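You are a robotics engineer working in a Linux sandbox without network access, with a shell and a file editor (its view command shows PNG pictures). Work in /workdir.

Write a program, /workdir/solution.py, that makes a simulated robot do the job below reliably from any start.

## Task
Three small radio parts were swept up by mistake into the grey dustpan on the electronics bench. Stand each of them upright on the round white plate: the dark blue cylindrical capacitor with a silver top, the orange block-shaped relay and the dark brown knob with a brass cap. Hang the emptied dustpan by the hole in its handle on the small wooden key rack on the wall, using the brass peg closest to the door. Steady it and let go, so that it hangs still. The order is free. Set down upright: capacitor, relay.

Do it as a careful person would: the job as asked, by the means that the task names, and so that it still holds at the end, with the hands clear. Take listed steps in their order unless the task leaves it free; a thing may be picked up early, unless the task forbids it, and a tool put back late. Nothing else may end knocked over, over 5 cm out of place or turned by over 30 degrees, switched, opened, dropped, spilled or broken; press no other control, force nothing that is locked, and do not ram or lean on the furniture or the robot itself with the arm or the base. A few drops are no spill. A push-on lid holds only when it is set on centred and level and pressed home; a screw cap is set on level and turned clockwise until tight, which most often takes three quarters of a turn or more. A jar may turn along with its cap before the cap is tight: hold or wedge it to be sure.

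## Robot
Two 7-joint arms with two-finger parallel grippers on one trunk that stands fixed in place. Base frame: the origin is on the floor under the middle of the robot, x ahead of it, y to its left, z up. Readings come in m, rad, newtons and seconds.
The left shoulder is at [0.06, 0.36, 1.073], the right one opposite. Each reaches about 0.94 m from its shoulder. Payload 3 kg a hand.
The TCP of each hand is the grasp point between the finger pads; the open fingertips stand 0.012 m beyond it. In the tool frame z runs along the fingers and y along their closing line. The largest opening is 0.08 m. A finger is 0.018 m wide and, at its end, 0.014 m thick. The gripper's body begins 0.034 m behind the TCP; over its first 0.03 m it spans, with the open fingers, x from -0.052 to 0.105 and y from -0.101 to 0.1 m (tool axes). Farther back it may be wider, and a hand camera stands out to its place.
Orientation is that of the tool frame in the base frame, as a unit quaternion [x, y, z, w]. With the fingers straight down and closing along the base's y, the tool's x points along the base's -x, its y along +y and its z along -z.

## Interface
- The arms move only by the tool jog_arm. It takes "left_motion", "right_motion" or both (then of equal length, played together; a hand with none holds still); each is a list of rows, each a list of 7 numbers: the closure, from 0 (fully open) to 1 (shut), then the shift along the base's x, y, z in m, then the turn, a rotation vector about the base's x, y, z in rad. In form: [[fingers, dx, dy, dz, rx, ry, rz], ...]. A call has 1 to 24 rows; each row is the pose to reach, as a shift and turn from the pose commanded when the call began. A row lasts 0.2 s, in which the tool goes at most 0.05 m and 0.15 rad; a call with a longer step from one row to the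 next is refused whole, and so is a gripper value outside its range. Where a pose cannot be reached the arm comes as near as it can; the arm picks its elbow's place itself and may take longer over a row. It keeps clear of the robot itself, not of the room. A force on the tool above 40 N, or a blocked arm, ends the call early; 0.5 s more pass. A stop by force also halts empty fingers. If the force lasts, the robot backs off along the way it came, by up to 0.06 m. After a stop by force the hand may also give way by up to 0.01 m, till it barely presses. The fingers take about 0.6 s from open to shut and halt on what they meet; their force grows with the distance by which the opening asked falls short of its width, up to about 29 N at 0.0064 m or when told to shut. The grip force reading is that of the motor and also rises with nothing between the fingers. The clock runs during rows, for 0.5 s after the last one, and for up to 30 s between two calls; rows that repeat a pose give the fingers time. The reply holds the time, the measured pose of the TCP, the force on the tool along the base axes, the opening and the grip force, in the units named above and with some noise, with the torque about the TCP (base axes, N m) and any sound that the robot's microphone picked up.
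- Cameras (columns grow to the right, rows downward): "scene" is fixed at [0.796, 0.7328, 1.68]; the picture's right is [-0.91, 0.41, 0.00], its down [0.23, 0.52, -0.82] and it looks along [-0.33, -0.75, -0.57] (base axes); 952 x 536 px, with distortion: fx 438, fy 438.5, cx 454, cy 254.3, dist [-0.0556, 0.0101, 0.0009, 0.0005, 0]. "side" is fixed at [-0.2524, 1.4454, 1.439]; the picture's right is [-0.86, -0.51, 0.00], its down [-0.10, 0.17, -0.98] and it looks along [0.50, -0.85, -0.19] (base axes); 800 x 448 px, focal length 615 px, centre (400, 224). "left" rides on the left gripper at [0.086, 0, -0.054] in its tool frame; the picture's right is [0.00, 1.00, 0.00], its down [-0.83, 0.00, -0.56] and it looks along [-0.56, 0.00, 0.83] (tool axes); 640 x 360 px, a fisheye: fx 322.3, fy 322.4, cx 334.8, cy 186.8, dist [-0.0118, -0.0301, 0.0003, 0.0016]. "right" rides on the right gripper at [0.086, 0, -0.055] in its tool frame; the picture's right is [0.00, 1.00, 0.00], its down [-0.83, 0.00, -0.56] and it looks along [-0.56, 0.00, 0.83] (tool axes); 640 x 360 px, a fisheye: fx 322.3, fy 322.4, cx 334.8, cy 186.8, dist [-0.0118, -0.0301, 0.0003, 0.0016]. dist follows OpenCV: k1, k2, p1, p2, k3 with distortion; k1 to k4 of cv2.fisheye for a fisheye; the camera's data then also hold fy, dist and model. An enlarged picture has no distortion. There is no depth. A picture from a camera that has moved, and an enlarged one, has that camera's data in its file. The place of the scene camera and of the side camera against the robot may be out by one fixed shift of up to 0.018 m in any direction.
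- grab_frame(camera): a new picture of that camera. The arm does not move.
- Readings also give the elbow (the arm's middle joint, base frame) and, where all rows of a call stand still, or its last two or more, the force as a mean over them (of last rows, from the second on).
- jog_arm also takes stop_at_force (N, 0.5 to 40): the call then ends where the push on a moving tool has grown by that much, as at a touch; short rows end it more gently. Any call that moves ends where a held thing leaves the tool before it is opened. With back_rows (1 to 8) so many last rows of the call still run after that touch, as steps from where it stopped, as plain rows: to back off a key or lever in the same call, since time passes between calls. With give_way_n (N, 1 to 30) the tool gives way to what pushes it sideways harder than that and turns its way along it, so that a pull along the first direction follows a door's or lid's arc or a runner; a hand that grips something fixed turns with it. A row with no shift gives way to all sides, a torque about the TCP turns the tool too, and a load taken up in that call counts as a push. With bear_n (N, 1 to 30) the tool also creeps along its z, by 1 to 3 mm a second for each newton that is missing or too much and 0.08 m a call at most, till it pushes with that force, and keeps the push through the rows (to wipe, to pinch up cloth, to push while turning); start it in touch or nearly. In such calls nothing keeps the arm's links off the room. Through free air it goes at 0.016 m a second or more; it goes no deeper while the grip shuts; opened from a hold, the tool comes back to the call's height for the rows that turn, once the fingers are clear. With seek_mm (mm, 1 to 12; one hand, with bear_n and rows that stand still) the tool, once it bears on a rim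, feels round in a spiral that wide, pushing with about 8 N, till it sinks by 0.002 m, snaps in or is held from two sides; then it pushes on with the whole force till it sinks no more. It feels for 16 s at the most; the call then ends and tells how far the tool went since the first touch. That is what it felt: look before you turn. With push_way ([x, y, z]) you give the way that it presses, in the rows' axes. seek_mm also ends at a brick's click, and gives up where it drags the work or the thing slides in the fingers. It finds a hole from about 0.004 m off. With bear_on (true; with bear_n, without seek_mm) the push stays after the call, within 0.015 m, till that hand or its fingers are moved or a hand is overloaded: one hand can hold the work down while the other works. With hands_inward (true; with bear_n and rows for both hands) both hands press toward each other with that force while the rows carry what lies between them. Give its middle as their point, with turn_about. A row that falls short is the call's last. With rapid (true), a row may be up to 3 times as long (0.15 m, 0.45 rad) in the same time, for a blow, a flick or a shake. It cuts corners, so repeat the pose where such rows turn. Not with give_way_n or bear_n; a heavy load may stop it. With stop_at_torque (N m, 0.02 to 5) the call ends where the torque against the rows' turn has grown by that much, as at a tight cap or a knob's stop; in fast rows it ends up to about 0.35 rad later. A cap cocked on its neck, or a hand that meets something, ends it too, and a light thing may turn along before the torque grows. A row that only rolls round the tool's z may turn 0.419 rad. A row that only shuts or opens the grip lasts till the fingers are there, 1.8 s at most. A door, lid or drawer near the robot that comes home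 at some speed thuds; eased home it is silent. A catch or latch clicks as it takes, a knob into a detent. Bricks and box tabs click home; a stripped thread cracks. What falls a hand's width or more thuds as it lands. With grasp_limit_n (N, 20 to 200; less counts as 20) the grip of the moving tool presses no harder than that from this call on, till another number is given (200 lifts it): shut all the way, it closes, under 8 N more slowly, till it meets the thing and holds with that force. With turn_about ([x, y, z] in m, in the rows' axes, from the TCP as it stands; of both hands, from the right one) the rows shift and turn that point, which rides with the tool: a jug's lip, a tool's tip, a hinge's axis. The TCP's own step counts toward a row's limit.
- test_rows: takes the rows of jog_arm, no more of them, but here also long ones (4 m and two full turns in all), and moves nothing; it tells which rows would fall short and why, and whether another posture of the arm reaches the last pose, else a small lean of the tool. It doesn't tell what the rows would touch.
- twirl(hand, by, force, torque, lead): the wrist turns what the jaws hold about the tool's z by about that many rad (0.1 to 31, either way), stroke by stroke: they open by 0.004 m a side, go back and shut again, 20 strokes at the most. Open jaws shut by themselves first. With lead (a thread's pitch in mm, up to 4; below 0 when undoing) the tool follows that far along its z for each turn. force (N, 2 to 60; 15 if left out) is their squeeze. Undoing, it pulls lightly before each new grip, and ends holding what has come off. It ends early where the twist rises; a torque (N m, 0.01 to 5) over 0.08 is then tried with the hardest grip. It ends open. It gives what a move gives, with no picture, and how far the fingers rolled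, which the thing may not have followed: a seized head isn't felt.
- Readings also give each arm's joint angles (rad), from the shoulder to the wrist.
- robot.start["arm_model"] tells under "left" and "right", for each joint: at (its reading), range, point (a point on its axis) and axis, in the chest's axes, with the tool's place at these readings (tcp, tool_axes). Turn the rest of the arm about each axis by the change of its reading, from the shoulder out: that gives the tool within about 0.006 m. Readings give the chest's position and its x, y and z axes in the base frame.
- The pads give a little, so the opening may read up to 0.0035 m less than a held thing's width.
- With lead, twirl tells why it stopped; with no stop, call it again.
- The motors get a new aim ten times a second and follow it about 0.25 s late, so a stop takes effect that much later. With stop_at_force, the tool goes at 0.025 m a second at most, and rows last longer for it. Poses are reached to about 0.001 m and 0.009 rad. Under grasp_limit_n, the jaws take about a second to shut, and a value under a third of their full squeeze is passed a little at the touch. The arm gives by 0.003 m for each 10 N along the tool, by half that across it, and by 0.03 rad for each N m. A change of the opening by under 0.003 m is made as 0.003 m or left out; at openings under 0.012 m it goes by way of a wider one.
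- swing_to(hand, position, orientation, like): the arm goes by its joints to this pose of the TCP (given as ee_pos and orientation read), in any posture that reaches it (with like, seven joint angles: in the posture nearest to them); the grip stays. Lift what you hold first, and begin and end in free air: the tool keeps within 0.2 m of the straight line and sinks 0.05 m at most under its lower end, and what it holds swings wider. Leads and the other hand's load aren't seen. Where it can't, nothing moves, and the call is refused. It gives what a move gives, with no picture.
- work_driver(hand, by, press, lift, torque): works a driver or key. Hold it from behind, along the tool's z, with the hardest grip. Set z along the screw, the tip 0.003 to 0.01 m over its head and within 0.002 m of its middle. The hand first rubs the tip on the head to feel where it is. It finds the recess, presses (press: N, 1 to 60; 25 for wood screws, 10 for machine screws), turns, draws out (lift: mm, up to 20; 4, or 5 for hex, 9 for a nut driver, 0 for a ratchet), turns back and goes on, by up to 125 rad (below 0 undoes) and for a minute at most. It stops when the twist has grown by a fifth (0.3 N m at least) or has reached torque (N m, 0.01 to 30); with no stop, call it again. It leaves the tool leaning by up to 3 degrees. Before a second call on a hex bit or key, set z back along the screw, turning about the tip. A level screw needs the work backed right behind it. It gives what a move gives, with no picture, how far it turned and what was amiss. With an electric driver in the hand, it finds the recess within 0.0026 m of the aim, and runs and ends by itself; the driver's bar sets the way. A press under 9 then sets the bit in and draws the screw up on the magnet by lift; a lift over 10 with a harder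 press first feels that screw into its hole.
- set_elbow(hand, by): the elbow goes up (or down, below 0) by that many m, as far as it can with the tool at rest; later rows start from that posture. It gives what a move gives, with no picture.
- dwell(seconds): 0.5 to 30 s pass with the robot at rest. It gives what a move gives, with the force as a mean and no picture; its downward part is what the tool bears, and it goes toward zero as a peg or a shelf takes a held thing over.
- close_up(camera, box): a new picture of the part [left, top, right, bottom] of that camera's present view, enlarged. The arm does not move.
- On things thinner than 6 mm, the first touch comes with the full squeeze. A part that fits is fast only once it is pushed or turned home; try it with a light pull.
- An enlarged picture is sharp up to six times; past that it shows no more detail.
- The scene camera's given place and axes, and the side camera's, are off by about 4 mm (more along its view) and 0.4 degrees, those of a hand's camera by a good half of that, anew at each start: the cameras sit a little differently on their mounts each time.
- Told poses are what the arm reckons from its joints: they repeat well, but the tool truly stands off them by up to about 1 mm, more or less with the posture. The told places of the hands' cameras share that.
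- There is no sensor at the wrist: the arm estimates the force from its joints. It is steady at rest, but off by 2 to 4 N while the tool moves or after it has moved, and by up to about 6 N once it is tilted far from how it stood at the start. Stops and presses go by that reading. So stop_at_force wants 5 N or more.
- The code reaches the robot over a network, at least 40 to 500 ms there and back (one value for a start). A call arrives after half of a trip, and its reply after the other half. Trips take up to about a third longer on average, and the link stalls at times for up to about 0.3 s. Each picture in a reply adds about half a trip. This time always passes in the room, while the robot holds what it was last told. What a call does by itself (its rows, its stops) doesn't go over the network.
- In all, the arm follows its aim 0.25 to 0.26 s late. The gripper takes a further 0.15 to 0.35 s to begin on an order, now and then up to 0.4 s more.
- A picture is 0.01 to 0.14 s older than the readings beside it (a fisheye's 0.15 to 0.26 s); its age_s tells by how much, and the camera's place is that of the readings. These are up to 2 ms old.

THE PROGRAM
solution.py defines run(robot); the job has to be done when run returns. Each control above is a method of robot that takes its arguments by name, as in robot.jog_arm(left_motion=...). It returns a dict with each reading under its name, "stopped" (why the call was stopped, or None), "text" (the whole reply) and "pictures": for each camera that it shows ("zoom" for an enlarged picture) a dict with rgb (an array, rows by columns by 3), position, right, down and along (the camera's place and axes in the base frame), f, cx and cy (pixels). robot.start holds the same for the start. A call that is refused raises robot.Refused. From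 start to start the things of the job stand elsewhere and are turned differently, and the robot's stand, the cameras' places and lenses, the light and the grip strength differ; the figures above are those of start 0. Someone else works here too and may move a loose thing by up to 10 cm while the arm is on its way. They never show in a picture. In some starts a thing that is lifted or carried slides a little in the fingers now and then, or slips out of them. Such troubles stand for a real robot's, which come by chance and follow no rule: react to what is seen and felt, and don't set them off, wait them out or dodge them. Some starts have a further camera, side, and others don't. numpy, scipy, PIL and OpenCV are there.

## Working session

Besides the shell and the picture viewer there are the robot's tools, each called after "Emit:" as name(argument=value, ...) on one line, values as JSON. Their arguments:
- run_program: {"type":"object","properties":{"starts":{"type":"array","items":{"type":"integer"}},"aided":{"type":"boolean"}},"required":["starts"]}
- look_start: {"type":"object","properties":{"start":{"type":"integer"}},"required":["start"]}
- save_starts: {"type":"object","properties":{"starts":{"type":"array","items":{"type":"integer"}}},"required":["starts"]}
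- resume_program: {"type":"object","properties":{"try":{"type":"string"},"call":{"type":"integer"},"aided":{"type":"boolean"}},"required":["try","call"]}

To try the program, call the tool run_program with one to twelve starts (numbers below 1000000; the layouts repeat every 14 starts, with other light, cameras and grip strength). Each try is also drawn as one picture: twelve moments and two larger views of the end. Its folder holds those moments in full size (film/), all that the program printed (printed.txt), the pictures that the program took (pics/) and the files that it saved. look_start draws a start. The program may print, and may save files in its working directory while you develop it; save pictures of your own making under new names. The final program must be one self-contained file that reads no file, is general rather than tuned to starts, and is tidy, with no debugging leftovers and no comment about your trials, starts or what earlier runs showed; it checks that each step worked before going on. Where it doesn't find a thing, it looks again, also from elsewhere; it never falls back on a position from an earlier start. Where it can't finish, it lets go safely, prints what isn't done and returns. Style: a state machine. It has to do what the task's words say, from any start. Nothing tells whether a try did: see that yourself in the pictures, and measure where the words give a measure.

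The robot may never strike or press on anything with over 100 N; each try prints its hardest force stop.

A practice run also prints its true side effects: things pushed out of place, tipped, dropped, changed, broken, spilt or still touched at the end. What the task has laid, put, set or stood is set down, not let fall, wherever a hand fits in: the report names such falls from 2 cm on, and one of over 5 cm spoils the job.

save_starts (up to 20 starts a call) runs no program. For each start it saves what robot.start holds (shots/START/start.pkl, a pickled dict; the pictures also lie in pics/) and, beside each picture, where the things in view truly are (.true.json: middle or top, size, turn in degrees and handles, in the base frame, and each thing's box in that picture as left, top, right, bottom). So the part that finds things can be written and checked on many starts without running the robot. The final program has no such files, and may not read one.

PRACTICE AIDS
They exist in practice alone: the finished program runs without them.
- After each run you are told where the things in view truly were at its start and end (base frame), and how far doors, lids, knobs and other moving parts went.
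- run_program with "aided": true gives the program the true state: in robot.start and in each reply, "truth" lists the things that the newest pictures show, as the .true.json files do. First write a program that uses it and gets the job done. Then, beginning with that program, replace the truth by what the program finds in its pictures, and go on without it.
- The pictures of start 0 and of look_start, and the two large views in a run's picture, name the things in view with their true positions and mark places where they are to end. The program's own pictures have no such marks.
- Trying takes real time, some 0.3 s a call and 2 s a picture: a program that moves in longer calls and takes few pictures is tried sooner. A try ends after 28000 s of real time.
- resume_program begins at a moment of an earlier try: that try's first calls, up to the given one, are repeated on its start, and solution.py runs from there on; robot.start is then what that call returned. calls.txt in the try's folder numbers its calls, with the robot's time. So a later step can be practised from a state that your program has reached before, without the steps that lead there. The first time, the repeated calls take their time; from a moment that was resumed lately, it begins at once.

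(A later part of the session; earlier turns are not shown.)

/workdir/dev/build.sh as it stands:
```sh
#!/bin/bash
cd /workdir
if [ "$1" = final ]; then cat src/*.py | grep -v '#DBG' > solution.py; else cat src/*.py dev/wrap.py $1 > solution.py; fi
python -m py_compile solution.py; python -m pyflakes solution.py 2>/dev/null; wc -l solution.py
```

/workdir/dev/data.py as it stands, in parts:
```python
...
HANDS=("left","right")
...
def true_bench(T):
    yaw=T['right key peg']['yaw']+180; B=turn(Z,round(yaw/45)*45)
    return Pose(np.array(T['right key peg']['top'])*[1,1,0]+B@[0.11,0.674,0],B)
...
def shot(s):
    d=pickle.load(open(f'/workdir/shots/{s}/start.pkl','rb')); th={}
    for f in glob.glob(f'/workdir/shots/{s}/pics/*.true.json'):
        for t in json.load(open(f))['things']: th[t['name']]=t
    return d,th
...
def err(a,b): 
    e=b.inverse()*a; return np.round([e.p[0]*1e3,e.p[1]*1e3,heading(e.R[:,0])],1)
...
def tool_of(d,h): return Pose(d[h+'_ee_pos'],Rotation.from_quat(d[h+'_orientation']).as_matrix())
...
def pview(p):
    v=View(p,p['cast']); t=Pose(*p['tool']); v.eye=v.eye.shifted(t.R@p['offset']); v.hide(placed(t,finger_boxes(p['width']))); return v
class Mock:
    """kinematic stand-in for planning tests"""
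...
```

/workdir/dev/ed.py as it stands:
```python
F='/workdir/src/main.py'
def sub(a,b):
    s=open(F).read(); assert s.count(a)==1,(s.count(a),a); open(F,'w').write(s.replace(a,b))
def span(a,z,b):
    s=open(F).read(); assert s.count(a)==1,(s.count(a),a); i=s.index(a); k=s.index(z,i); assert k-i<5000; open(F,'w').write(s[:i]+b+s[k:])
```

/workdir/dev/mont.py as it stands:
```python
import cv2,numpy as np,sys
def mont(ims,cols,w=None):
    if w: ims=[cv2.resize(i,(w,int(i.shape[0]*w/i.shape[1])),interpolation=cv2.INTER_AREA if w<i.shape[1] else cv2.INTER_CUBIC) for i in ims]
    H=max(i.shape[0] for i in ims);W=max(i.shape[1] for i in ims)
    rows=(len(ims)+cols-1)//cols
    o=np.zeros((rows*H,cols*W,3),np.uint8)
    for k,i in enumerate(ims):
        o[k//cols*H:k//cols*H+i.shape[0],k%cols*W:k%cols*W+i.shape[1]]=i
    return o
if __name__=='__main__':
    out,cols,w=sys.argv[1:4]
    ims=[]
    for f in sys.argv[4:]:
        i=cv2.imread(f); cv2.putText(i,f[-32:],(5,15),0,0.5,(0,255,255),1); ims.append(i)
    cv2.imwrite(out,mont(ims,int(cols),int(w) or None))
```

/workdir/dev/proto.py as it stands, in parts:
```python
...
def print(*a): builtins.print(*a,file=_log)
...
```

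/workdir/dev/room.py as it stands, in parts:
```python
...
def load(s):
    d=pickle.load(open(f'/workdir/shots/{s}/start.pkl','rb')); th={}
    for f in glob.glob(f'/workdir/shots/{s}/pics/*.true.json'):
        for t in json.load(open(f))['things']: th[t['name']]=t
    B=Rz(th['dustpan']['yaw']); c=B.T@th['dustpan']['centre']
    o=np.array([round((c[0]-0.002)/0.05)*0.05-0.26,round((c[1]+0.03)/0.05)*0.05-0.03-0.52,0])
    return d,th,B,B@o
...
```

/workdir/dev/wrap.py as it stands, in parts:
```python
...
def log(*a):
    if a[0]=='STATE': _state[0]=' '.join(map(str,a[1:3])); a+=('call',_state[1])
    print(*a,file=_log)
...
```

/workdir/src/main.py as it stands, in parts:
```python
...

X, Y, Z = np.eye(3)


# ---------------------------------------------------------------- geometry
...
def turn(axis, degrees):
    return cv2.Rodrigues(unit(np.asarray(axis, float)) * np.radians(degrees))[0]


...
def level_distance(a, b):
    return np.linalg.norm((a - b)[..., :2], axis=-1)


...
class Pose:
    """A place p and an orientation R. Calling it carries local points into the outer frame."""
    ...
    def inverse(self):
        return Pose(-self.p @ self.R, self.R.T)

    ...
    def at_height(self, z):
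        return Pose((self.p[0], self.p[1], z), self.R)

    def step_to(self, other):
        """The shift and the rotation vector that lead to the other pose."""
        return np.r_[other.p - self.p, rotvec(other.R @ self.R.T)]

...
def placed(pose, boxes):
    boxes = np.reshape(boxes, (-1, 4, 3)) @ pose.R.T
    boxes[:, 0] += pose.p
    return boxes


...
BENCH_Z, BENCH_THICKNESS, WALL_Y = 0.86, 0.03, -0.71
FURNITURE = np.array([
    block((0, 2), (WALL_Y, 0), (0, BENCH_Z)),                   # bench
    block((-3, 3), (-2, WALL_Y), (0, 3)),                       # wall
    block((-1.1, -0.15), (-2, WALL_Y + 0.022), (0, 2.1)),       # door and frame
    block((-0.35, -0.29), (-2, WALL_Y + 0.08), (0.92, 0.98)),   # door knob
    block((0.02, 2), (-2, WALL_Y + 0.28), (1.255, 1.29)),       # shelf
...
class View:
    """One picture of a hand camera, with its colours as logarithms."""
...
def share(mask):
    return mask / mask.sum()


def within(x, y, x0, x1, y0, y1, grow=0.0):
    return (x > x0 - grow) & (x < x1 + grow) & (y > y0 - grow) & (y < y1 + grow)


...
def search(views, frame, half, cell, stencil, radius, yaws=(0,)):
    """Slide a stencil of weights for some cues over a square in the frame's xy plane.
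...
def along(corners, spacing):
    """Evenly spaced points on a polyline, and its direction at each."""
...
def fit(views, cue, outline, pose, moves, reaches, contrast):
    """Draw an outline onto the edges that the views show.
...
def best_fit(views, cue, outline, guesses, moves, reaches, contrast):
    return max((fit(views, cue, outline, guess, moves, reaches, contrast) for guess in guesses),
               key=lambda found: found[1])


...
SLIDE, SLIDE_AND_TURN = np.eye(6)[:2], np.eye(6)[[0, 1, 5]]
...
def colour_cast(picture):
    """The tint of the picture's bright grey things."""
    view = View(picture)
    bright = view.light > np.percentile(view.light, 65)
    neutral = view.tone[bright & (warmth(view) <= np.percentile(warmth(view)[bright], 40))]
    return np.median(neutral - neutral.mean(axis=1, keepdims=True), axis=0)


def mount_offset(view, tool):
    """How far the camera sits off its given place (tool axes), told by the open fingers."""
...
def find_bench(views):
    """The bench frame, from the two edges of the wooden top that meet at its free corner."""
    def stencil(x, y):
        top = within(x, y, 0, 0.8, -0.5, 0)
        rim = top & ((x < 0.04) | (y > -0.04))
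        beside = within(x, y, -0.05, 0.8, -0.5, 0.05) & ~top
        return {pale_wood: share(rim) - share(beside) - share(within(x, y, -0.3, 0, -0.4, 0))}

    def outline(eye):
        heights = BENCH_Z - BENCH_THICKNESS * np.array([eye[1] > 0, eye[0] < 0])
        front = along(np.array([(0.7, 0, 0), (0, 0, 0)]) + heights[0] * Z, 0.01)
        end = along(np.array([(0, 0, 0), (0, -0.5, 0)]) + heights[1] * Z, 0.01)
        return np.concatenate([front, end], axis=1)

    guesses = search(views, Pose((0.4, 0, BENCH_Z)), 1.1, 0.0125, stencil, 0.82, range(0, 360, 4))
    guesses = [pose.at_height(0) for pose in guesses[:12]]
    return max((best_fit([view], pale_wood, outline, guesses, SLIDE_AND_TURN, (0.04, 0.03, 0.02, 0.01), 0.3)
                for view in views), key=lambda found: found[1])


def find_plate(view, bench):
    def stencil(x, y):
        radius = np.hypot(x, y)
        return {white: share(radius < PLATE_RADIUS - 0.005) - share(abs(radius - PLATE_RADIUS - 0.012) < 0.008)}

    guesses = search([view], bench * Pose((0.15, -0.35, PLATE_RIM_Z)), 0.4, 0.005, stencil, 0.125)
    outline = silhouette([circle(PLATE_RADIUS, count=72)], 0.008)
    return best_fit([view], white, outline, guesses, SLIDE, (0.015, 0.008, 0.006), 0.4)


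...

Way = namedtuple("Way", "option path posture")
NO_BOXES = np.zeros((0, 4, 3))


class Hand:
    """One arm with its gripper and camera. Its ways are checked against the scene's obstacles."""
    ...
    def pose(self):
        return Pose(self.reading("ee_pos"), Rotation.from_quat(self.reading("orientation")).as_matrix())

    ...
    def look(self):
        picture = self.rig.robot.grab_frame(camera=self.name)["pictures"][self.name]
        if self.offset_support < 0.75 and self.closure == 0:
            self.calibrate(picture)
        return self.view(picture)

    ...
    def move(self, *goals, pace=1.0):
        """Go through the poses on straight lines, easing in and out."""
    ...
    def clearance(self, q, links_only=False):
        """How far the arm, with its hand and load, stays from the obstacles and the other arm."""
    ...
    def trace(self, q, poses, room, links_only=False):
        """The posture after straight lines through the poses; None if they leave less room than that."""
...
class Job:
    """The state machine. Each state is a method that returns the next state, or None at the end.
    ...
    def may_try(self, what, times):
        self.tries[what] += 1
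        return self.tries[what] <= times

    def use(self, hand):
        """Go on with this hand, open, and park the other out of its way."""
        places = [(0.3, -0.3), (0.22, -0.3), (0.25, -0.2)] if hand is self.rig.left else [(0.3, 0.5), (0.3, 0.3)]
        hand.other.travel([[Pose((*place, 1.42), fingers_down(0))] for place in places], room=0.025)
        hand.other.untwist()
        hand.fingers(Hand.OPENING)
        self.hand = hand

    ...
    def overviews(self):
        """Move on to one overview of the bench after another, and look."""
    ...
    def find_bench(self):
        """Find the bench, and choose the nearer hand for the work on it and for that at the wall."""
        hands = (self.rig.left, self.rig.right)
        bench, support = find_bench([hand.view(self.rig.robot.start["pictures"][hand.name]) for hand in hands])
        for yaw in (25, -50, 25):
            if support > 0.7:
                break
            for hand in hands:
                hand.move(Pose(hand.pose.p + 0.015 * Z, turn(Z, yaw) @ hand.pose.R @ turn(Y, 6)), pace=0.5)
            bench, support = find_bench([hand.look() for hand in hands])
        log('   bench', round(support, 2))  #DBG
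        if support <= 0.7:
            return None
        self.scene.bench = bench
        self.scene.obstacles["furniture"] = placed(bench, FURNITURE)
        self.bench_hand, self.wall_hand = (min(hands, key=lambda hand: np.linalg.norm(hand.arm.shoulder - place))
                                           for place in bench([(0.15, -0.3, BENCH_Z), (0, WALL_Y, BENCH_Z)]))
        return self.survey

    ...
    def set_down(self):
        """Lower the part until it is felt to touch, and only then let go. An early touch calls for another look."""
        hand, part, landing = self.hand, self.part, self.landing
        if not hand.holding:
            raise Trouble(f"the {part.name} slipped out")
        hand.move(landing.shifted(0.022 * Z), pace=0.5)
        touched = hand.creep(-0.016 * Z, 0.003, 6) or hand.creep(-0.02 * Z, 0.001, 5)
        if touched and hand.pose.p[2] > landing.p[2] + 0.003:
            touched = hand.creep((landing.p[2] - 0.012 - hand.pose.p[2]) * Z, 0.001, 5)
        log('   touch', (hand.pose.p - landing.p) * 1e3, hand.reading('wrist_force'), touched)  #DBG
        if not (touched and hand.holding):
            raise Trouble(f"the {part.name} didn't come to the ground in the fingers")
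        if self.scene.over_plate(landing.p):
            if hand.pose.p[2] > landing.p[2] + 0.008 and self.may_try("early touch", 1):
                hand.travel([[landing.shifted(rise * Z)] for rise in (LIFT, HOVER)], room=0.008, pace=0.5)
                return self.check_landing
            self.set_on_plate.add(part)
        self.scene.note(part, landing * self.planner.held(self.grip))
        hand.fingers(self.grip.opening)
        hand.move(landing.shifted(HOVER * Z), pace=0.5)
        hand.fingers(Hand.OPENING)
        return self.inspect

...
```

View /workdir/view/a.png

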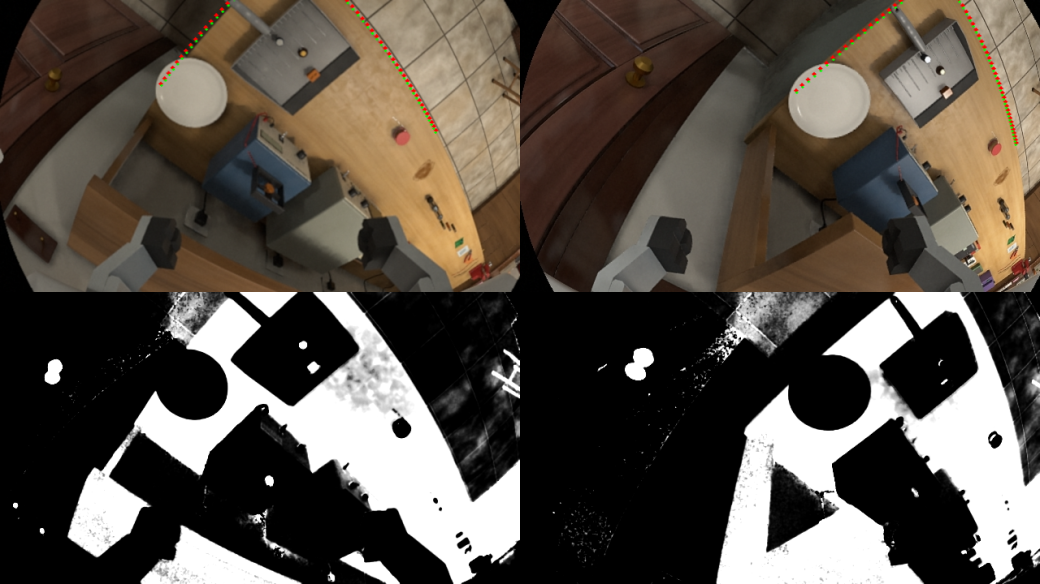

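Emit:
save_starts(starts=[77,1001,1015,1029,1043,1057,1004,1005,1006,1018,1019,1020,1012,1026,1040,1013,1027,1011,1025,1007])

```text
shots/77: start.pkl, pics/000_scene.true.json, pics/000_right.true.json, pics/000_left.true.json, pics/000_side.true.json
shots/1001: start.pkl, pics/000_scene.true.json, pics/000_right.true.json, pics/000_left.true.json, pics/000_side.true.json
shots/1015: start.pkl, pics/000_scene.true.json, pics/000_right.true.json, pics/000_left.true.json, pics/000_side.true.json
shots/1029: start.pkl, pics/000_scene.true.json, pics/000_right.true.json, pics/000_left.true.json, pics/000_side.true.json
shots/1043: start.pkl, pics/000_scene.true.json, pics/000_right.true.json, pics/000_left.true.json, pics/000_side.true.json
shots/1057: start.pkl, pics/000_scene.true.json, pics/000_right.true.json, pics/000_left.true.json, pics/000_side.true.json
shots/1004: start.pkl, pics/000_scene.true.json, pics/000_right.true.json, pics/000_left.true.json, pics/000_side.true.json
shots/1005: start.pkl, pics/000_scene.true.json, pics/000_right.true.json, pics/000_left.true.json, pics/000_side.true.json
shots/1006: start.pkl, pics/000_scene.true.json, pics/000_right.true.json, pics/000_left.true.json, pics/000_side.true.json
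shots/1018: start.pkl, pics/000_scene.true.json, pics/000_right.true.json, pics/000_left.true.json, pics/000_side.true.json
shots/1019: start.pkl, pics/000_scene.true.json, pics/000_right.true.json, pics/000_left.true.json, pics/000_side.true.json
shots/1020: start.pkl, pics/000_scene.true.json, pics/000_right.true.json, pics/000_left.true.json, pics/000_side.true.json
shots/1012: start.pkl, pics/000_scene.true.json, pics/000_right.true.json, pics/000_left.true.json, pics/000_side.true.json
shots/1026: start.pkl, pics/000_scene.true.json, pics/000_right.true.json, pics/000_left.true.json, pics/000_side.true.json
shots/1040: start.pkl, pics/000_scene.true.json, pics/000_right.true.json, pics/000_left.true.json, pics/000_side.true.json
shots/1013: start.pkl, pics/000_scene.true.json, pics/000_right.true.json, pics/000_left.true.json, pics/000_side.true.json
shots/1027: start.pkl, pics/000_scene.true.json, pics/000_right.true.json, pics/000_left.true.json, pics/000_side.true.json
shots/1011: start.pkl, pics/000_scene.true.json, pics/000_right.true.json, pics/000_left.true.json, pics/000_side.true.json
shots/1025: start.pkl, pics/000_scene.true.json, pics/000_right.true.json, pics/000_left.true.json, pics/000_side.true.json
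shots/1007: start.pkl, pics/000_scene.true.json, pics/000_right.true.json, pics/000_left.true.json, pics/000_side.true.json
```

```bash
cd /workdir; ls shots | wc -l; cat > dev/benchtest.py <<'E'
# the bench finder on all saved starts and on the start pictures of all tries
import sys; sys.path.insert(0,'/workdir/dev')
import data as D
from data import *
from multiprocessing import Pool
def starts():
    S={int(s):None for s in os.listdir('/workdir/shots') if os.path.exists(f'/workdir/shots/{s}/start.pkl')}
    for d in glob.glob('/workdir/runs/*_start*'):
        if all(os.path.exists(f'{d}/pics/000_{h}.png') for h in HANDS): S.setdefault(int(d.split('start')[1]),d)
    return sorted(S.items())
def views(s,d):
    f=f'/tmp/bv_{s}.pkl'
    if os.path.exists(f): P=pickle.load(open(f,'rb'))
    else:
        P=[]; ref=shot(s if d is None else s%14)[0]
        for h in HANDS:
            p=ref['pictures'][h]; t=tool_of(ref,h)
            if d:
                q=json.load(open(f'{d}/pics/000_{h}.json')); q['rgb']=cv2.imread(f'{d}/pics/000_{h}.png')[...,::-1].copy(); t=View(q).eye*View(p).eye.inverse()*t; p=q
            o,sup=mount_offset(View(p),t); P.append(dict(p,cast=colour_cast(p),tool=(t.p,t.R),offset=o*(sup>0.6),width=0.08))
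        pickle.dump(P,open(f,'wb'))
    return [pview(p) for p in P]
def one(a):
    b,s=D.find_bench(views(*a)); return (a[0],*err(b,true_bench(shot(a[0]%14)[1])),s)
if __name__=='__main__':
    R=np.array(Pool(2).map(one,starts())); print(len(R),'err',np.percentile(abs(R[:,1:4]),[50,95,100],axis=0).T.tolist(),'support',np.percentile(R[:,4],[0,5,50]))
    print(R[(abs(R[:,1:3]).max(1)>14)|(R[:,4]<0.72)])
E
python dev/benchtest.py
```

```text
41
88 err [[1.4, 5.694999999999998, 53.4], [1.65, 4.329999999999998, 1030.8], [0.1, 0.4, 0.5]] support [0.718 0.79  0.981]
[[   61.        2.7       0.1       0.3       0.718]
 [   77.      -53.4   -1030.8       0.5       0.732]]
```

```bash
cd /workdir/dev; cat > /tmp/t5.py <<'E'
import sys; sys.path.insert(0,'/workdir/dev')
from benchtest import *
def stencil(x, y):
    top = within(x, y, 0, 0.8, -0.5, 0)
    rim = top & ((x < 0.04) | (y > -0.04))
    beside = within(x, y, -0.05, 0.8, -0.5, 0.05) & ~top
    return {pale_wood: share(rim) - share(beside) - share(within(x, y, -0.3, 0, -0.4, 0))}
def outline(eye):
    heights = BENCH_Z - BENCH_THICKNESS * np.array([eye[1] > 0, eye[0] < 0])
    front = along(np.array([(0.7, 0, 0), (0, 0, 0)]) + heights[0] * Z, 0.01)
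    end = along(np.array([(0, 0, 0), (0, -0.5, 0)]) + heights[1] * Z, 0.01)
    return np.concatenate([front, end], axis=1)
def one(a):
    V=views(*a); B=true_bench(shot(a[0]%14)[1])
    G=[g.at_height(0) for g in search(V, Pose((0.4, 0, BENCH_Z)), 1.1, 0.0125, stencil, 0.82, range(0, 360, 4))]
    ok=[level_distance(g.p,B.p)<0.12 and abs(err(g,B)[2])<15 for g in G]
    def scores(g):
        b,s=max((fit([v],pale_wood,outline,g,SLIDE_AND_TURN,(0.04,0.03,0.02,0.01),0.3) for v in V),key=lambda f:f[1])
        each=[fit([v],pale_wood,outline,b,SLIDE_AND_TURN,(0.015,0.01),0.3)[1] for v in V]
        return level_distance(b.p,B.p)<0.02,s,np.mean(each),b
    C=[scores(g) for g in G[:12]+[B*Pose((-0.053,-1.03,0))]]
    T=max([c for c in C if c[0]],key=lambda c:c[1]); F=max([c for c in C if not c[0]],key=lambda c:c[1])
    return a[0],ok.index(True),T[1],F[1],max(c[2] for c in C if c[0]),max(c[2] for c in C if not c[0]),max(find_plate(v,T[3])[1] for v in V),max(find_plate(v,F[3])[1] for v in V),level_distance(F[3].p,B.p)
R=np.array(Pool(2).map(one,starts())); np.set_printoptions(precision=2)
print('start rank Tmax Fmax Tmean Fmean Tplate Fplate Fdist'); print(np.percentile(R,[0,5,50,95,100],axis=0)); print(R[np.argsort(R[:,2]-R[:,3])[:8]])
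E
python /tmp/t5.py
```

```text
start rank Tmax Fmax Tmean Fmean Tplate Fplate Fdist
[[   0.      0.      0.71    0.47    0.64    0.29    0.8     0.01    0.69]
 [   4.35    0.      0.79    0.58    0.68    0.3     0.9     0.09    0.69]
 [  71.5     0.      0.98    0.6     0.9     0.38    0.99    0.25    1.37]
 [1026.65    0.      0.99    0.85    0.98    0.77    1.      0.99    1.86]
 [1057.      0.      1.      0.88    0.99    0.81    1.      1.      2.01]]
[[77.    0.    0.71  0.73  0.64  0.37  1.    0.1   1.03]
 [ 7.    0.    0.75  0.68  0.66  0.35  0.99  0.11  1.94]
 [52.    0.    0.97  0.88  0.72  0.62  0.99  0.99  0.7 ]
 [14.    0.    0.97  0.87  0.8   0.68  0.85  0.83  0.7 ]
 [61.    0.    0.72  0.61  0.65  0.4   1.    0.12  1.43]
 [ 9.    0.    0.99  0.88  0.95  0.79  0.98  0.98  0.7 ]
 [49.    0.    0.87  0.76  0.69  0.57  1.    1.    0.7 ]
 [19.    0.    0.96  0.85  0.78  0.66  0.99  0.99  0.69]]
```

```bash
cd /workdir/dev && python - <<'E'
from ed import *
sub('''    """The bench frame, from the two edges of the wooden top that meet at its free corner."""
''','''    """The bench frame, from the two edges of the wooden top that meet at its free corner.

    The shelf has such a corner too, so the support also takes in whether the plate is seen near it."""
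''')
span('''    guesses = [pose.at_height(0) for pose in guesses[:12]]''','''

def find_plate''','''    guesses = [pose.at_height(0) for pose in guesses[:12] if level_distance(pose.p, guesses[0].p) < 0.15]
    bench, support = max((best_fit([view], pale_wood, outline, guesses, SLIDE_AND_TURN, (0.04, 0.03, 0.02, 0.01), 0.3)
                          for view in views), key=lambda found: found[1])
    return bench, min(support, max(find_plate(view, bench)[1] for view in views))
''')
sub('''            bench, support = find_bench([hand.look() for hand in hands])
''','''            found = find_bench([hand.look() for hand in hands])
            log('   bench again', round(found[1], 2), bench.step_to(found[0]) * 1e3)  #DBG
            if found[1] > support:
                bench, support = found
''')
sub('''        if support <= 0.7:
            return None
''','''        if support < 0.55:
            print("The bench isn't to be seen.")
            return None
''')
E
python benchtest.py; cat > /tmp/t6.py <<'E'
import sys; sys.path.insert(0,'/workdir/dev')
from benchtest import *
import builtins
def one(a):
    got=[]
    D.sorted=lambda f,key:(got.append(f),builtins.sorted(f,key=key))[1]
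    D.find_bench(views(*a)); B=true_bench(shot(a[0]%14)[1])
    ok=lambda g:level_distance(g.p,B.p)<0.15
    return a[0],max(s for s,g in got[0] if ok(g)),max(s for s,g in got[0] if not ok(g))
R=np.array(Pool(2).map(one,starts())); print(np.percentile(R[:,1]-R[:,2],[0,5,50])); print(R[np.argsort(R[:,1]-R[:,2])[:4]])
E
python /tmp/t6.py
cat > benchfault.py <<'E'

_fb=find_bench; _k=[0]
def find_bench(v):
    _k[0]+=1; b,s=_fb(v); log('FAULT true support',round(s,2)); return b,s*(0.5 if _k[0]<4 else 1)
Job.inspect=lambda job:None
E
cd ..; dev/build.sh dev/benchfault.py
```

```text
88 err [[1.4, 5.289999999999995, 6.8], [1.65, 4.2, 5.5], [0.1, 0.36499999999999916, 0.5]] support [0.707 0.778 0.966]
[[61.     2.7    0.1    0.3    0.718]
 [77.    -2.3   -1.9    0.2    0.707]]
[0.039 0.07  0.184]
[[1026.       0.75     0.711]
 [1029.       0.634    0.58 ]
 [1019.       0.599    0.543]
 [  77.       0.619    0.556]]
1784 solution.py
```

Emit:
run_program(starts=[77,61], aided=true)

```text
start 77: the program ran to its end; ended at 23 s after 10 calls; force stops 0; side effects: none; picture: runs/032_start77/film.png
truly, at the start (base frame, m): capacitor middle [0.445, 0.262, 0.876], turned 135.0 degrees; side plate middle [0.576, 0.028, 0.87], turned -45.0 degrees; relay middle [0.529, 0.345, 0.876], turned 135.0 degrees; spare knob middle [0.474, 0.318, 0.872], turned 135.0 degrees; dustpan middle [0.447, 0.263, 0.892], turned 45.0 degrees; right key peg top [0.604, -0.264, 1.333], turned -135.0 degrees
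truly, at the end (base frame, m): capacitor middle [0.445, 0.262, 0.876], turned 135.0 degrees; side plate middle [0.576, 0.028, 0.87], turned -45.0 degrees; relay middle [0.529, 0.345, 0.876], turned 135.0 degrees; spare knob middle [0.474, 0.318, 0.872], turned 135.0 degrees; dustpan middle [0.447, 0.263, 0.892], turned 45.0 degrees; right key peg top [0.604, -0.264, 1.333], turned -135.0 degrees
find_bench: the left hand fell short of its goal
])
                       ~~~~~~~~~~~~~~~~^^
  File "solution.py", line 755, in boxes
    return np.vstack([boxes for name, boxes in self.obstacles.items() if name != ignore])
           ~~~~~~~~~^^^^^^^^^^^^^^^^^^^^^^^^^^^^^^^^^^^^^^^^^^^^^^^^^^^^^^^^^^^^^^^^^^^^^
    return _nx.concatenate(arrs, 0, dtype=dtype, casting=casting)
           ~~~~~~~~~~~~~~~^^^^^^^^^^^^^^^^^^^^^^^^^^^^^^^^^^^^^^^
ValueError: need at least one array to concatenate

start 61: the program ran to its end; ended at 39 s after 17 calls; force stops 0; side effects: none; picture: runs/032_start61/film.png
truly, at the start (base frame, m): capacitor middle [0.481, 0.155, 0.876], turned 135.0 degrees; side plate middle [0.634, -0.09, 0.87], turned -134.0 degrees; relay middle [0.565, 0.239, 0.876], turned 135.0 degrees; spare knob middle [0.509, 0.212, 0.872], turned 135.0 degrees; dustpan middle [0.482, 0.157, 0.892], turned 45.0 degrees; right key peg top [0.639, -0.371, 1.333], turned -135.0 degrees
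truly, at the end (base frame, m): capacitor middle [0.481, 0.155, 0.876], turned 135.0 degrees; side plate middle [0.634, -0.09, 0.87], turned -134.0 degrees; relay middle [0.565, 0.239, 0.876], turned 135.0 degrees; spare knob middle [0.509, 0.212, 0.872], turned 135.0 degrees; dustpan middle [0.482, 0.157, 0.892], turned 45.0 degrees; right key peg top [0.639, -0.371, 1.333], turned -135.0 degrees
survey: the right hand has no free way
survey: the right hand has no free way
survey: the right hand has no free way
survey: the right hand has no free way
survey: the right hand has no free way
Not done: the relay doesn't stand on the plate; the knob doesn't stand on the plate; the capacitor doesn't stand on the plate; the dustpan doesn't hang on its peg
```

```bash
cd /workdir; grep -hE "bench|FAULT|plate, pan|TROUBLE" runs/031_start*/log.txt | cut -c1-110
```

```text
grep: runs/031_start*/log.txt: No such file or directory
```

```bash
cd /workdir/dev && python - <<'E'
from ed import *
span('''        for yaw in (25, -50, 25):''','''            found = find_bench(''','''        starts = [hand.pose for hand in hands]
        for yaw in (0, 25, -25):
            if support > 0.7:
                break
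            for hand, start in zip(hands, starts):
                drawn_back = Pose(start.p - 0.08 * X, turn(Z, yaw) @ start.R @ turn(Y, 8))
                if hand.trace(hand.joints, [drawn_back], 0.01) is not None:
                    hand.move(drawn_back, pace=0.5)
''')
sub('''        return np.vstack([boxes for name, boxes in self.obstacles.items() if name != ignore])''',
    '''        return np.vstack([NO_BOXES, *(boxes for name, boxes in self.obstacles.items() if name != ignore)])''')
sub('''Way = namedtuple("Way", "option path posture")
NO_BOXES = np.zeros((0, 4, 3))
''','''Way = namedtuple("Way", "option path posture")
''')
sub('''X, Y, Z = np.eye(3)
''','''X, Y, Z = np.eye(3)
NO_BOXES = np.zeros((0, 4, 3))
''')
sub('''        if not hand.holding:
            return self.survey
        if not self.may_try("grip", 3):''','''        if not hand.holding:
            return self.survey if self.scene.bench else self.find_bench
        if not self.may_try("grip", 3):''')
E
cat > /tmp/t7.py <<'E'
import sys; sys.path.insert(0,'/workdir/dev')
import data as D
from data import *
Hand.calibrate=lambda *a:None; Hand.look=lambda h:None; out=Counter(); gaps=[]
for s in sorted(int(s) for s in os.listdir('/workdir/shots')):
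  for n in (1,2,3,4):
    d,T=shot(s); B=true_bench(shot(s%14)[1]); m=Mock(d); j=Job(m); k=[0]
    def fb(v):
        k[0]+=1; j.scene.obstacles['f']=placed(B,FURNITURE); gaps.append((k[0],min(h.clearance(h.joints) for h in (j.rig.left,j.rig.right)))); del j.scene.obstacles['f']
        return B,(1 if k[0]==n else 0.3)
    D.find_bench=fb
    try: j.find_bench(); moves=m.n; j.use(j.bench_hand); out[n,moves,len(list(islice(j.overviews(),2)))]+=1
    except Trouble as t: print(s,n,t)
print(out); g=np.array(gaps); print([g[g[:,0]==k,1].min().round(3) for k in (1,2,3,4)])
E
python /tmp/t7.py 2>&1 | tail -12; cd ..; dev/build.sh dev/benchfault.py
```

```text
Counter({(1, 0, 2): 41, (2, 2, 2): 41, (3, 4, 2): 41, (4, 6, 2): 41})
[np.float64(0.017), np.float64(0.019), np.float64(0.022), np.float64(0.038)]
1787 solution.py
```

Emit:
run_program(starts=[77,61], aided=true)

```text
start 77: the program ran to its end; ended at 40 s after 20 calls; force stops 0; side effects: none; picture: runs/033_start77/film.png
truly, at the start (base frame, m): capacitor middle [0.445, 0.262, 0.876], turned 135.0 degrees; side plate middle [0.576, 0.028, 0.87], turned -45.0 degrees; relay middle [0.529, 0.345, 0.876], turned 135.0 degrees; spare knob middle [0.474, 0.318, 0.872], turned 135.0 degrees; dustpan middle [0.447, 0.263, 0.892], turned 45.0 degrees; right key peg top [0.604, -0.264, 1.333], turned -135.0 degrees
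truly, at the end (base frame, m): capacitor middle [0.445, 0.262, 0.876], turned 135.0 degrees; side plate middle [0.576, 0.028, 0.87], turned -45.0 degrees; relay middle [0.529, 0.345, 0.876], turned 135.0 degrees; spare knob middle [0.474, 0.318, 0.872], turned 135.0 degrees; dustpan middle [0.447, 0.263, 0.892], turned 45.0 degrees; right key peg top [0.604, -0.264, 1.333], turned -135.0 degrees; supply switch middle [0.692, 0.277, 0.893], turned to -0.0 degrees (shut 0.0, open 50.0); test fan rotor middle [0.756, 0.234, 1.041], turned to -0.0 degrees (shut 0.0, open 360.0); supply voltage dial middle [0.745, 0.323, 0.915], turned to 0.0 degrees (shut 0.0, open 120.0)
truly, parts that move: test fan rotor turns from 0 (shut) to 360 (open) degrees: -0 at the start, -0 to -0 on the way, -0 at the end; supply switch turns from 0 (shut) to 50 (open) degrees: -0 at the start, -0 to -0 on the way, -0 at the end; supply voltage dial turns from 0 (shut) to 120 (open) degrees: 0 at the start, 0 to 0 on the way, 0 at the end
Not done: the relay doesn't stand on the plate; the knob doesn't stand on the plate; the capacitor doesn't stand on the plate; the dustpan doesn't hang on its peg

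start 61: the program ran to its end; ended at 36 s after 18 calls; force stops 0; side effects: none; picture: runs/033_start61/film.png
truly, at the start (base frame, m): capacitor middle [0.481, 0.155, 0.876], turned 135.0 degrees; side plate middle [0.634, -0.09, 0.87], turned -134.0 degrees; relay middle [0.565, 0.239, 0.876], turned 135.0 degrees; spare knob middle [0.509, 0.212, 0.872], turned 135.0 degrees; dustpan middle [0.482, 0.157, 0.892], turned 45.0 degrees; right key peg top [0.639, -0.371, 1.333], turned -135.0 degrees
truly, at the end (base frame, m): capacitor middle [0.481, 0.155, 0.876], turned 135.0 degrees; side plate middle [0.634, -0.09, 0.87], turned -134.0 degrees; relay middle [0.565, 0.239, 0.876], turned 135.0 degrees; spare knob middle [0.509, 0.212, 0.872], turned 135.0 degrees; dustpan middle [0.482, 0.157, 0.892], turned 45.0 degrees; right key peg top [0.639, -0.371, 1.333], turned -135.0 degrees; supply switch middle [0.728, 0.17, 0.893], turned to -0.0 degrees (shut 0.0, open 50.0); test fan rotor middle [0.791, 0.128, 1.041], turned to -0.0 degrees (shut 0.0, open 360.0); supply voltage dial middle [0.78, 0.217, 0.915], turned to 0.0 degrees (shut 0.0, open 120.0)
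truly, parts that move: test fan rotor turns from 0 (shut) to 360 (open) degrees: -0 at the start, -0 to -0 on the way, -0 at the end; supply switch turns from 0 (shut) to 50 (open) degrees: -0 at the start, -0 to -0 on the way, -0 at the end; supply voltage dial turns from 0 (shut) to 120 (open) degrees: 0 at the start, 0 to 0 on the way, 0 at the end
Not done: the relay doesn't stand on the plate; the knob doesn't stand on the plate; the capacitor doesn't stand on the plate; the dustpan doesn't hang on its peg
```

```bash
cd /workdir; grep -hE "bench|FAULT|plate, pan|TROUBLE" $(ls -d runs/*_start* | tail -2 | sed 's/$/\/log.txt/') | cut -c1-110
```

```text
STATE find_bench None 0.0 1 call 0
FAULT true support 0.72
FAULT true support 0.96
   bench again 0.48 [-1.058  1.268  0.     0.     0.    -2.948]
FAULT true support 0.88
   bench again 0.44 [-0.147 -0.189  0.     0.     0.    -2.613]
FAULT true support 0.85
   bench again 0.85 [ 0.152 -1.373  0.     0.     0.    -2.491]
   bench 0.85
   plate, pan 1.0 0.81
   plate, pan 1.0 0.83
STATE find_bench None 0.0 1 call 0
FAULT true support 0.71
FAULT true support 0.92
   bench again 0.46 [-1.098  0.643  0.     0.     0.    -0.655]
FAULT true support 0.81
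   bench again 0.41 [ 1.733 -0.63   0.     0.     0.    -1.562]
FAULT true support 0.84
   bench again 0.84 [-0.694  4.411  0.     0.     0.     2.041]
   bench 0.84
   plate, pan 0.98 0.76
   plate, pan 0.98 0.83
```

```bash
cd /workdir/dev && python - <<'E'
from ed import *
sub('''        return {pale_wood: share(rim) - share(beside) - share(within(x, y, -0.3, 0, -0.4, 0))}
''','''        beyond = within(x, y, -0.3, 0, -0.4, 0)
        bare, instruments = within(x, y, 0.35, 0.7, -0.3, 0), within(x, y, 0.3, 0.6, -0.55, -0.38)
        return {pale_wood: share(rim) - share(beside) - share(beyond) + 0.4 * (share(bare) - share(instruments))}
''')
sub('''            if support > 0.7:
                break
            for hand, start''','''            if support > 0.8:
                break
            for hand, start''')
E
python benchtest.py; python /tmp/t6.py
```

```text
88 err [[1.4, 5.289999999999995, 6.6], [1.6, 4.2, 5.5], [0.1, 0.36499999999999916, 0.5]] support [0.707 0.783 0.967]
[[61.     2.5   -0.2    0.3    0.719]
 [77.    -2.4   -1.8    0.2    0.707]]
[0.04  0.093 0.201]
[[ 4.     0.969  0.929]
 [95.     0.999  0.926]
 [14.     1.038  0.952]
 [50.     1.058  0.972]]
```

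```bash
cd /workdir/dev && cat > /tmp/t6.py <<'E'
import sys; sys.path.insert(0,'/workdir/dev')
from benchtest import *
import builtins
def one(a):
    got=[]
    D.sorted=lambda f,key:(got.append(f),builtins.sorted(f,key=key))[1]
    V=views(*a); D.find_bench(V); B=true_bench(shot(a[0]%14)[1])
    ok=lambda g:level_distance(g.p,B.p)<0.15
    t=max(s for s,g in got[0] if ok(g)); f,g=max(((s,g) for s,g in got[0] if not ok(g)),key=lambda e:e[0])
    o=max([s for s,g in got[0] if level_distance(g.p,B((0,-0.7,0)))<0.15],default=0)
    return a[0],t-f,t-o,*err(g.at_height(0),B),max(find_plate(v,g.at_height(0))[1] for v in V)
R=np.array(Pool(2).map(one,starts())); np.set_printoptions(precision=2); print(np.percentile(R[:,1:3],[0,5,50],axis=0).T); print(R[np.argsort(R[:,1])[:6]])
E
python /tmp/t6.py
```

```text
[[0.04 0.09 0.2 ]
 [0.4  0.48 0.63]]
[[   4.      0.04    0.54 1100.   -297.5  -176.      0.31]
 [  95.      0.07    0.4  1382.   -343.1   179.      0.27]
 [  14.      0.09    0.59 1384.8  -345.9   179.      0.31]
 [  50.      0.09    0.64 1384.8  -345.9   179.      0.29]
 [1005.      0.09    0.58 1408.5  -351.9   179.      0.34]
 [  52.      0.1     0.4  1461.5  -351.9   179.      0.28]]
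```

```bash
cd /workdir/dev && python - <<'E'
from ed import *
sub('''    guesses = [pose.at_height(0) for pose in guesses[:12] if''','''    guesses.sort(key=lambda pose: level_distance(pose.p, 0) > 1)  # corners out of reach come last
    guesses = [pose.at_height(0) for pose in guesses[:12] if''')
E
python benchtest.py; cd ..; cp src/main.py dev/backup/main_v12.py; dev/build.sh final; python dev/undefined.py solution.py | grep -v "unused local"; grep -n "DBG\|[^.]log(\|keep(\|check(\|open(" solution.py; cp solution.py dev/backup/solution_v12.py; sed -n '/    def find_bench(self)/,/    def inspect/p' solution.py
```

```text
88 err [[1.4, 5.224999999999996, 6.7], [1.6, 4.2, 5.5], [0.1, 0.36499999999999916, 0.5]] support [0.707 0.782 0.968]
[[61.     2.5   -0.2    0.3    0.719]
 [77.    -2.4   -1.8    0.2    0.707]]
1716 solution.py
unused globals {'run', 'PLATE_SECTOR'}
attrs never read {'__init__', '__call__', '__mul__'}
long []
    def find_bench(self):
        """Find the bench, and choose the nearer hand for the work on it and for that at the wall."""
        hands = (self.rig.left, self.rig.right)
        bench, support = find_bench([hand.view(self.rig.robot.start["pictures"][hand.name]) for hand in hands])
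        starts = [hand.pose for hand in hands]
        for yaw in (0, 25, -25):
            if support > 0.8:
                break
            for hand, start in zip(hands, starts):
                drawn_back = Pose(start.p - 0.08 * X, turn(Z, yaw) @ start.R @ turn(Y, 8))
                if hand.trace(hand.joints, [drawn_back], 0.01) is not None:
                    hand.move(drawn_back, pace=0.5)
            found = find_bench([hand.look() for hand in hands])
            if found[1] > support:
                bench, support = found
        if support < 0.55:
            print("The bench isn't to be seen.")
            return None
        self.scene.bench = bench
        self.scene.obstacles["furniture"] = placed(bench, FURNITURE)
        self.bench_hand, self.wall_hand = (min(hands, key=lambda hand: np.linalg.norm(hand.arm.shoulder - place))
                                           for place in bench([(0.15, -0.3, BENCH_Z), (0, WALL_Y, BENCH_Z)]))
        return self.survey

    def survey(self):
        """Look over the bench and choose what to do next."""
        scene = self.scene
        self.use(self.bench_hand)
        self.look_over_bench(PARTS)
        self.tries["survey"] = 0
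        self.hand.untwist()
        if self.next_part():
            return self.inspect
        if len(scene.parts) < len(PARTS) and self.may_try("search", 2):
            scene.decoys.clear()
            return self.survey
        if scene.pan_hangs or any(scene.in_pan(pose.p) for pose in scene.parts.values()):
            return None
        return self.pick_pan if scene.peg else self.find_peg

    def inspect(self):
```

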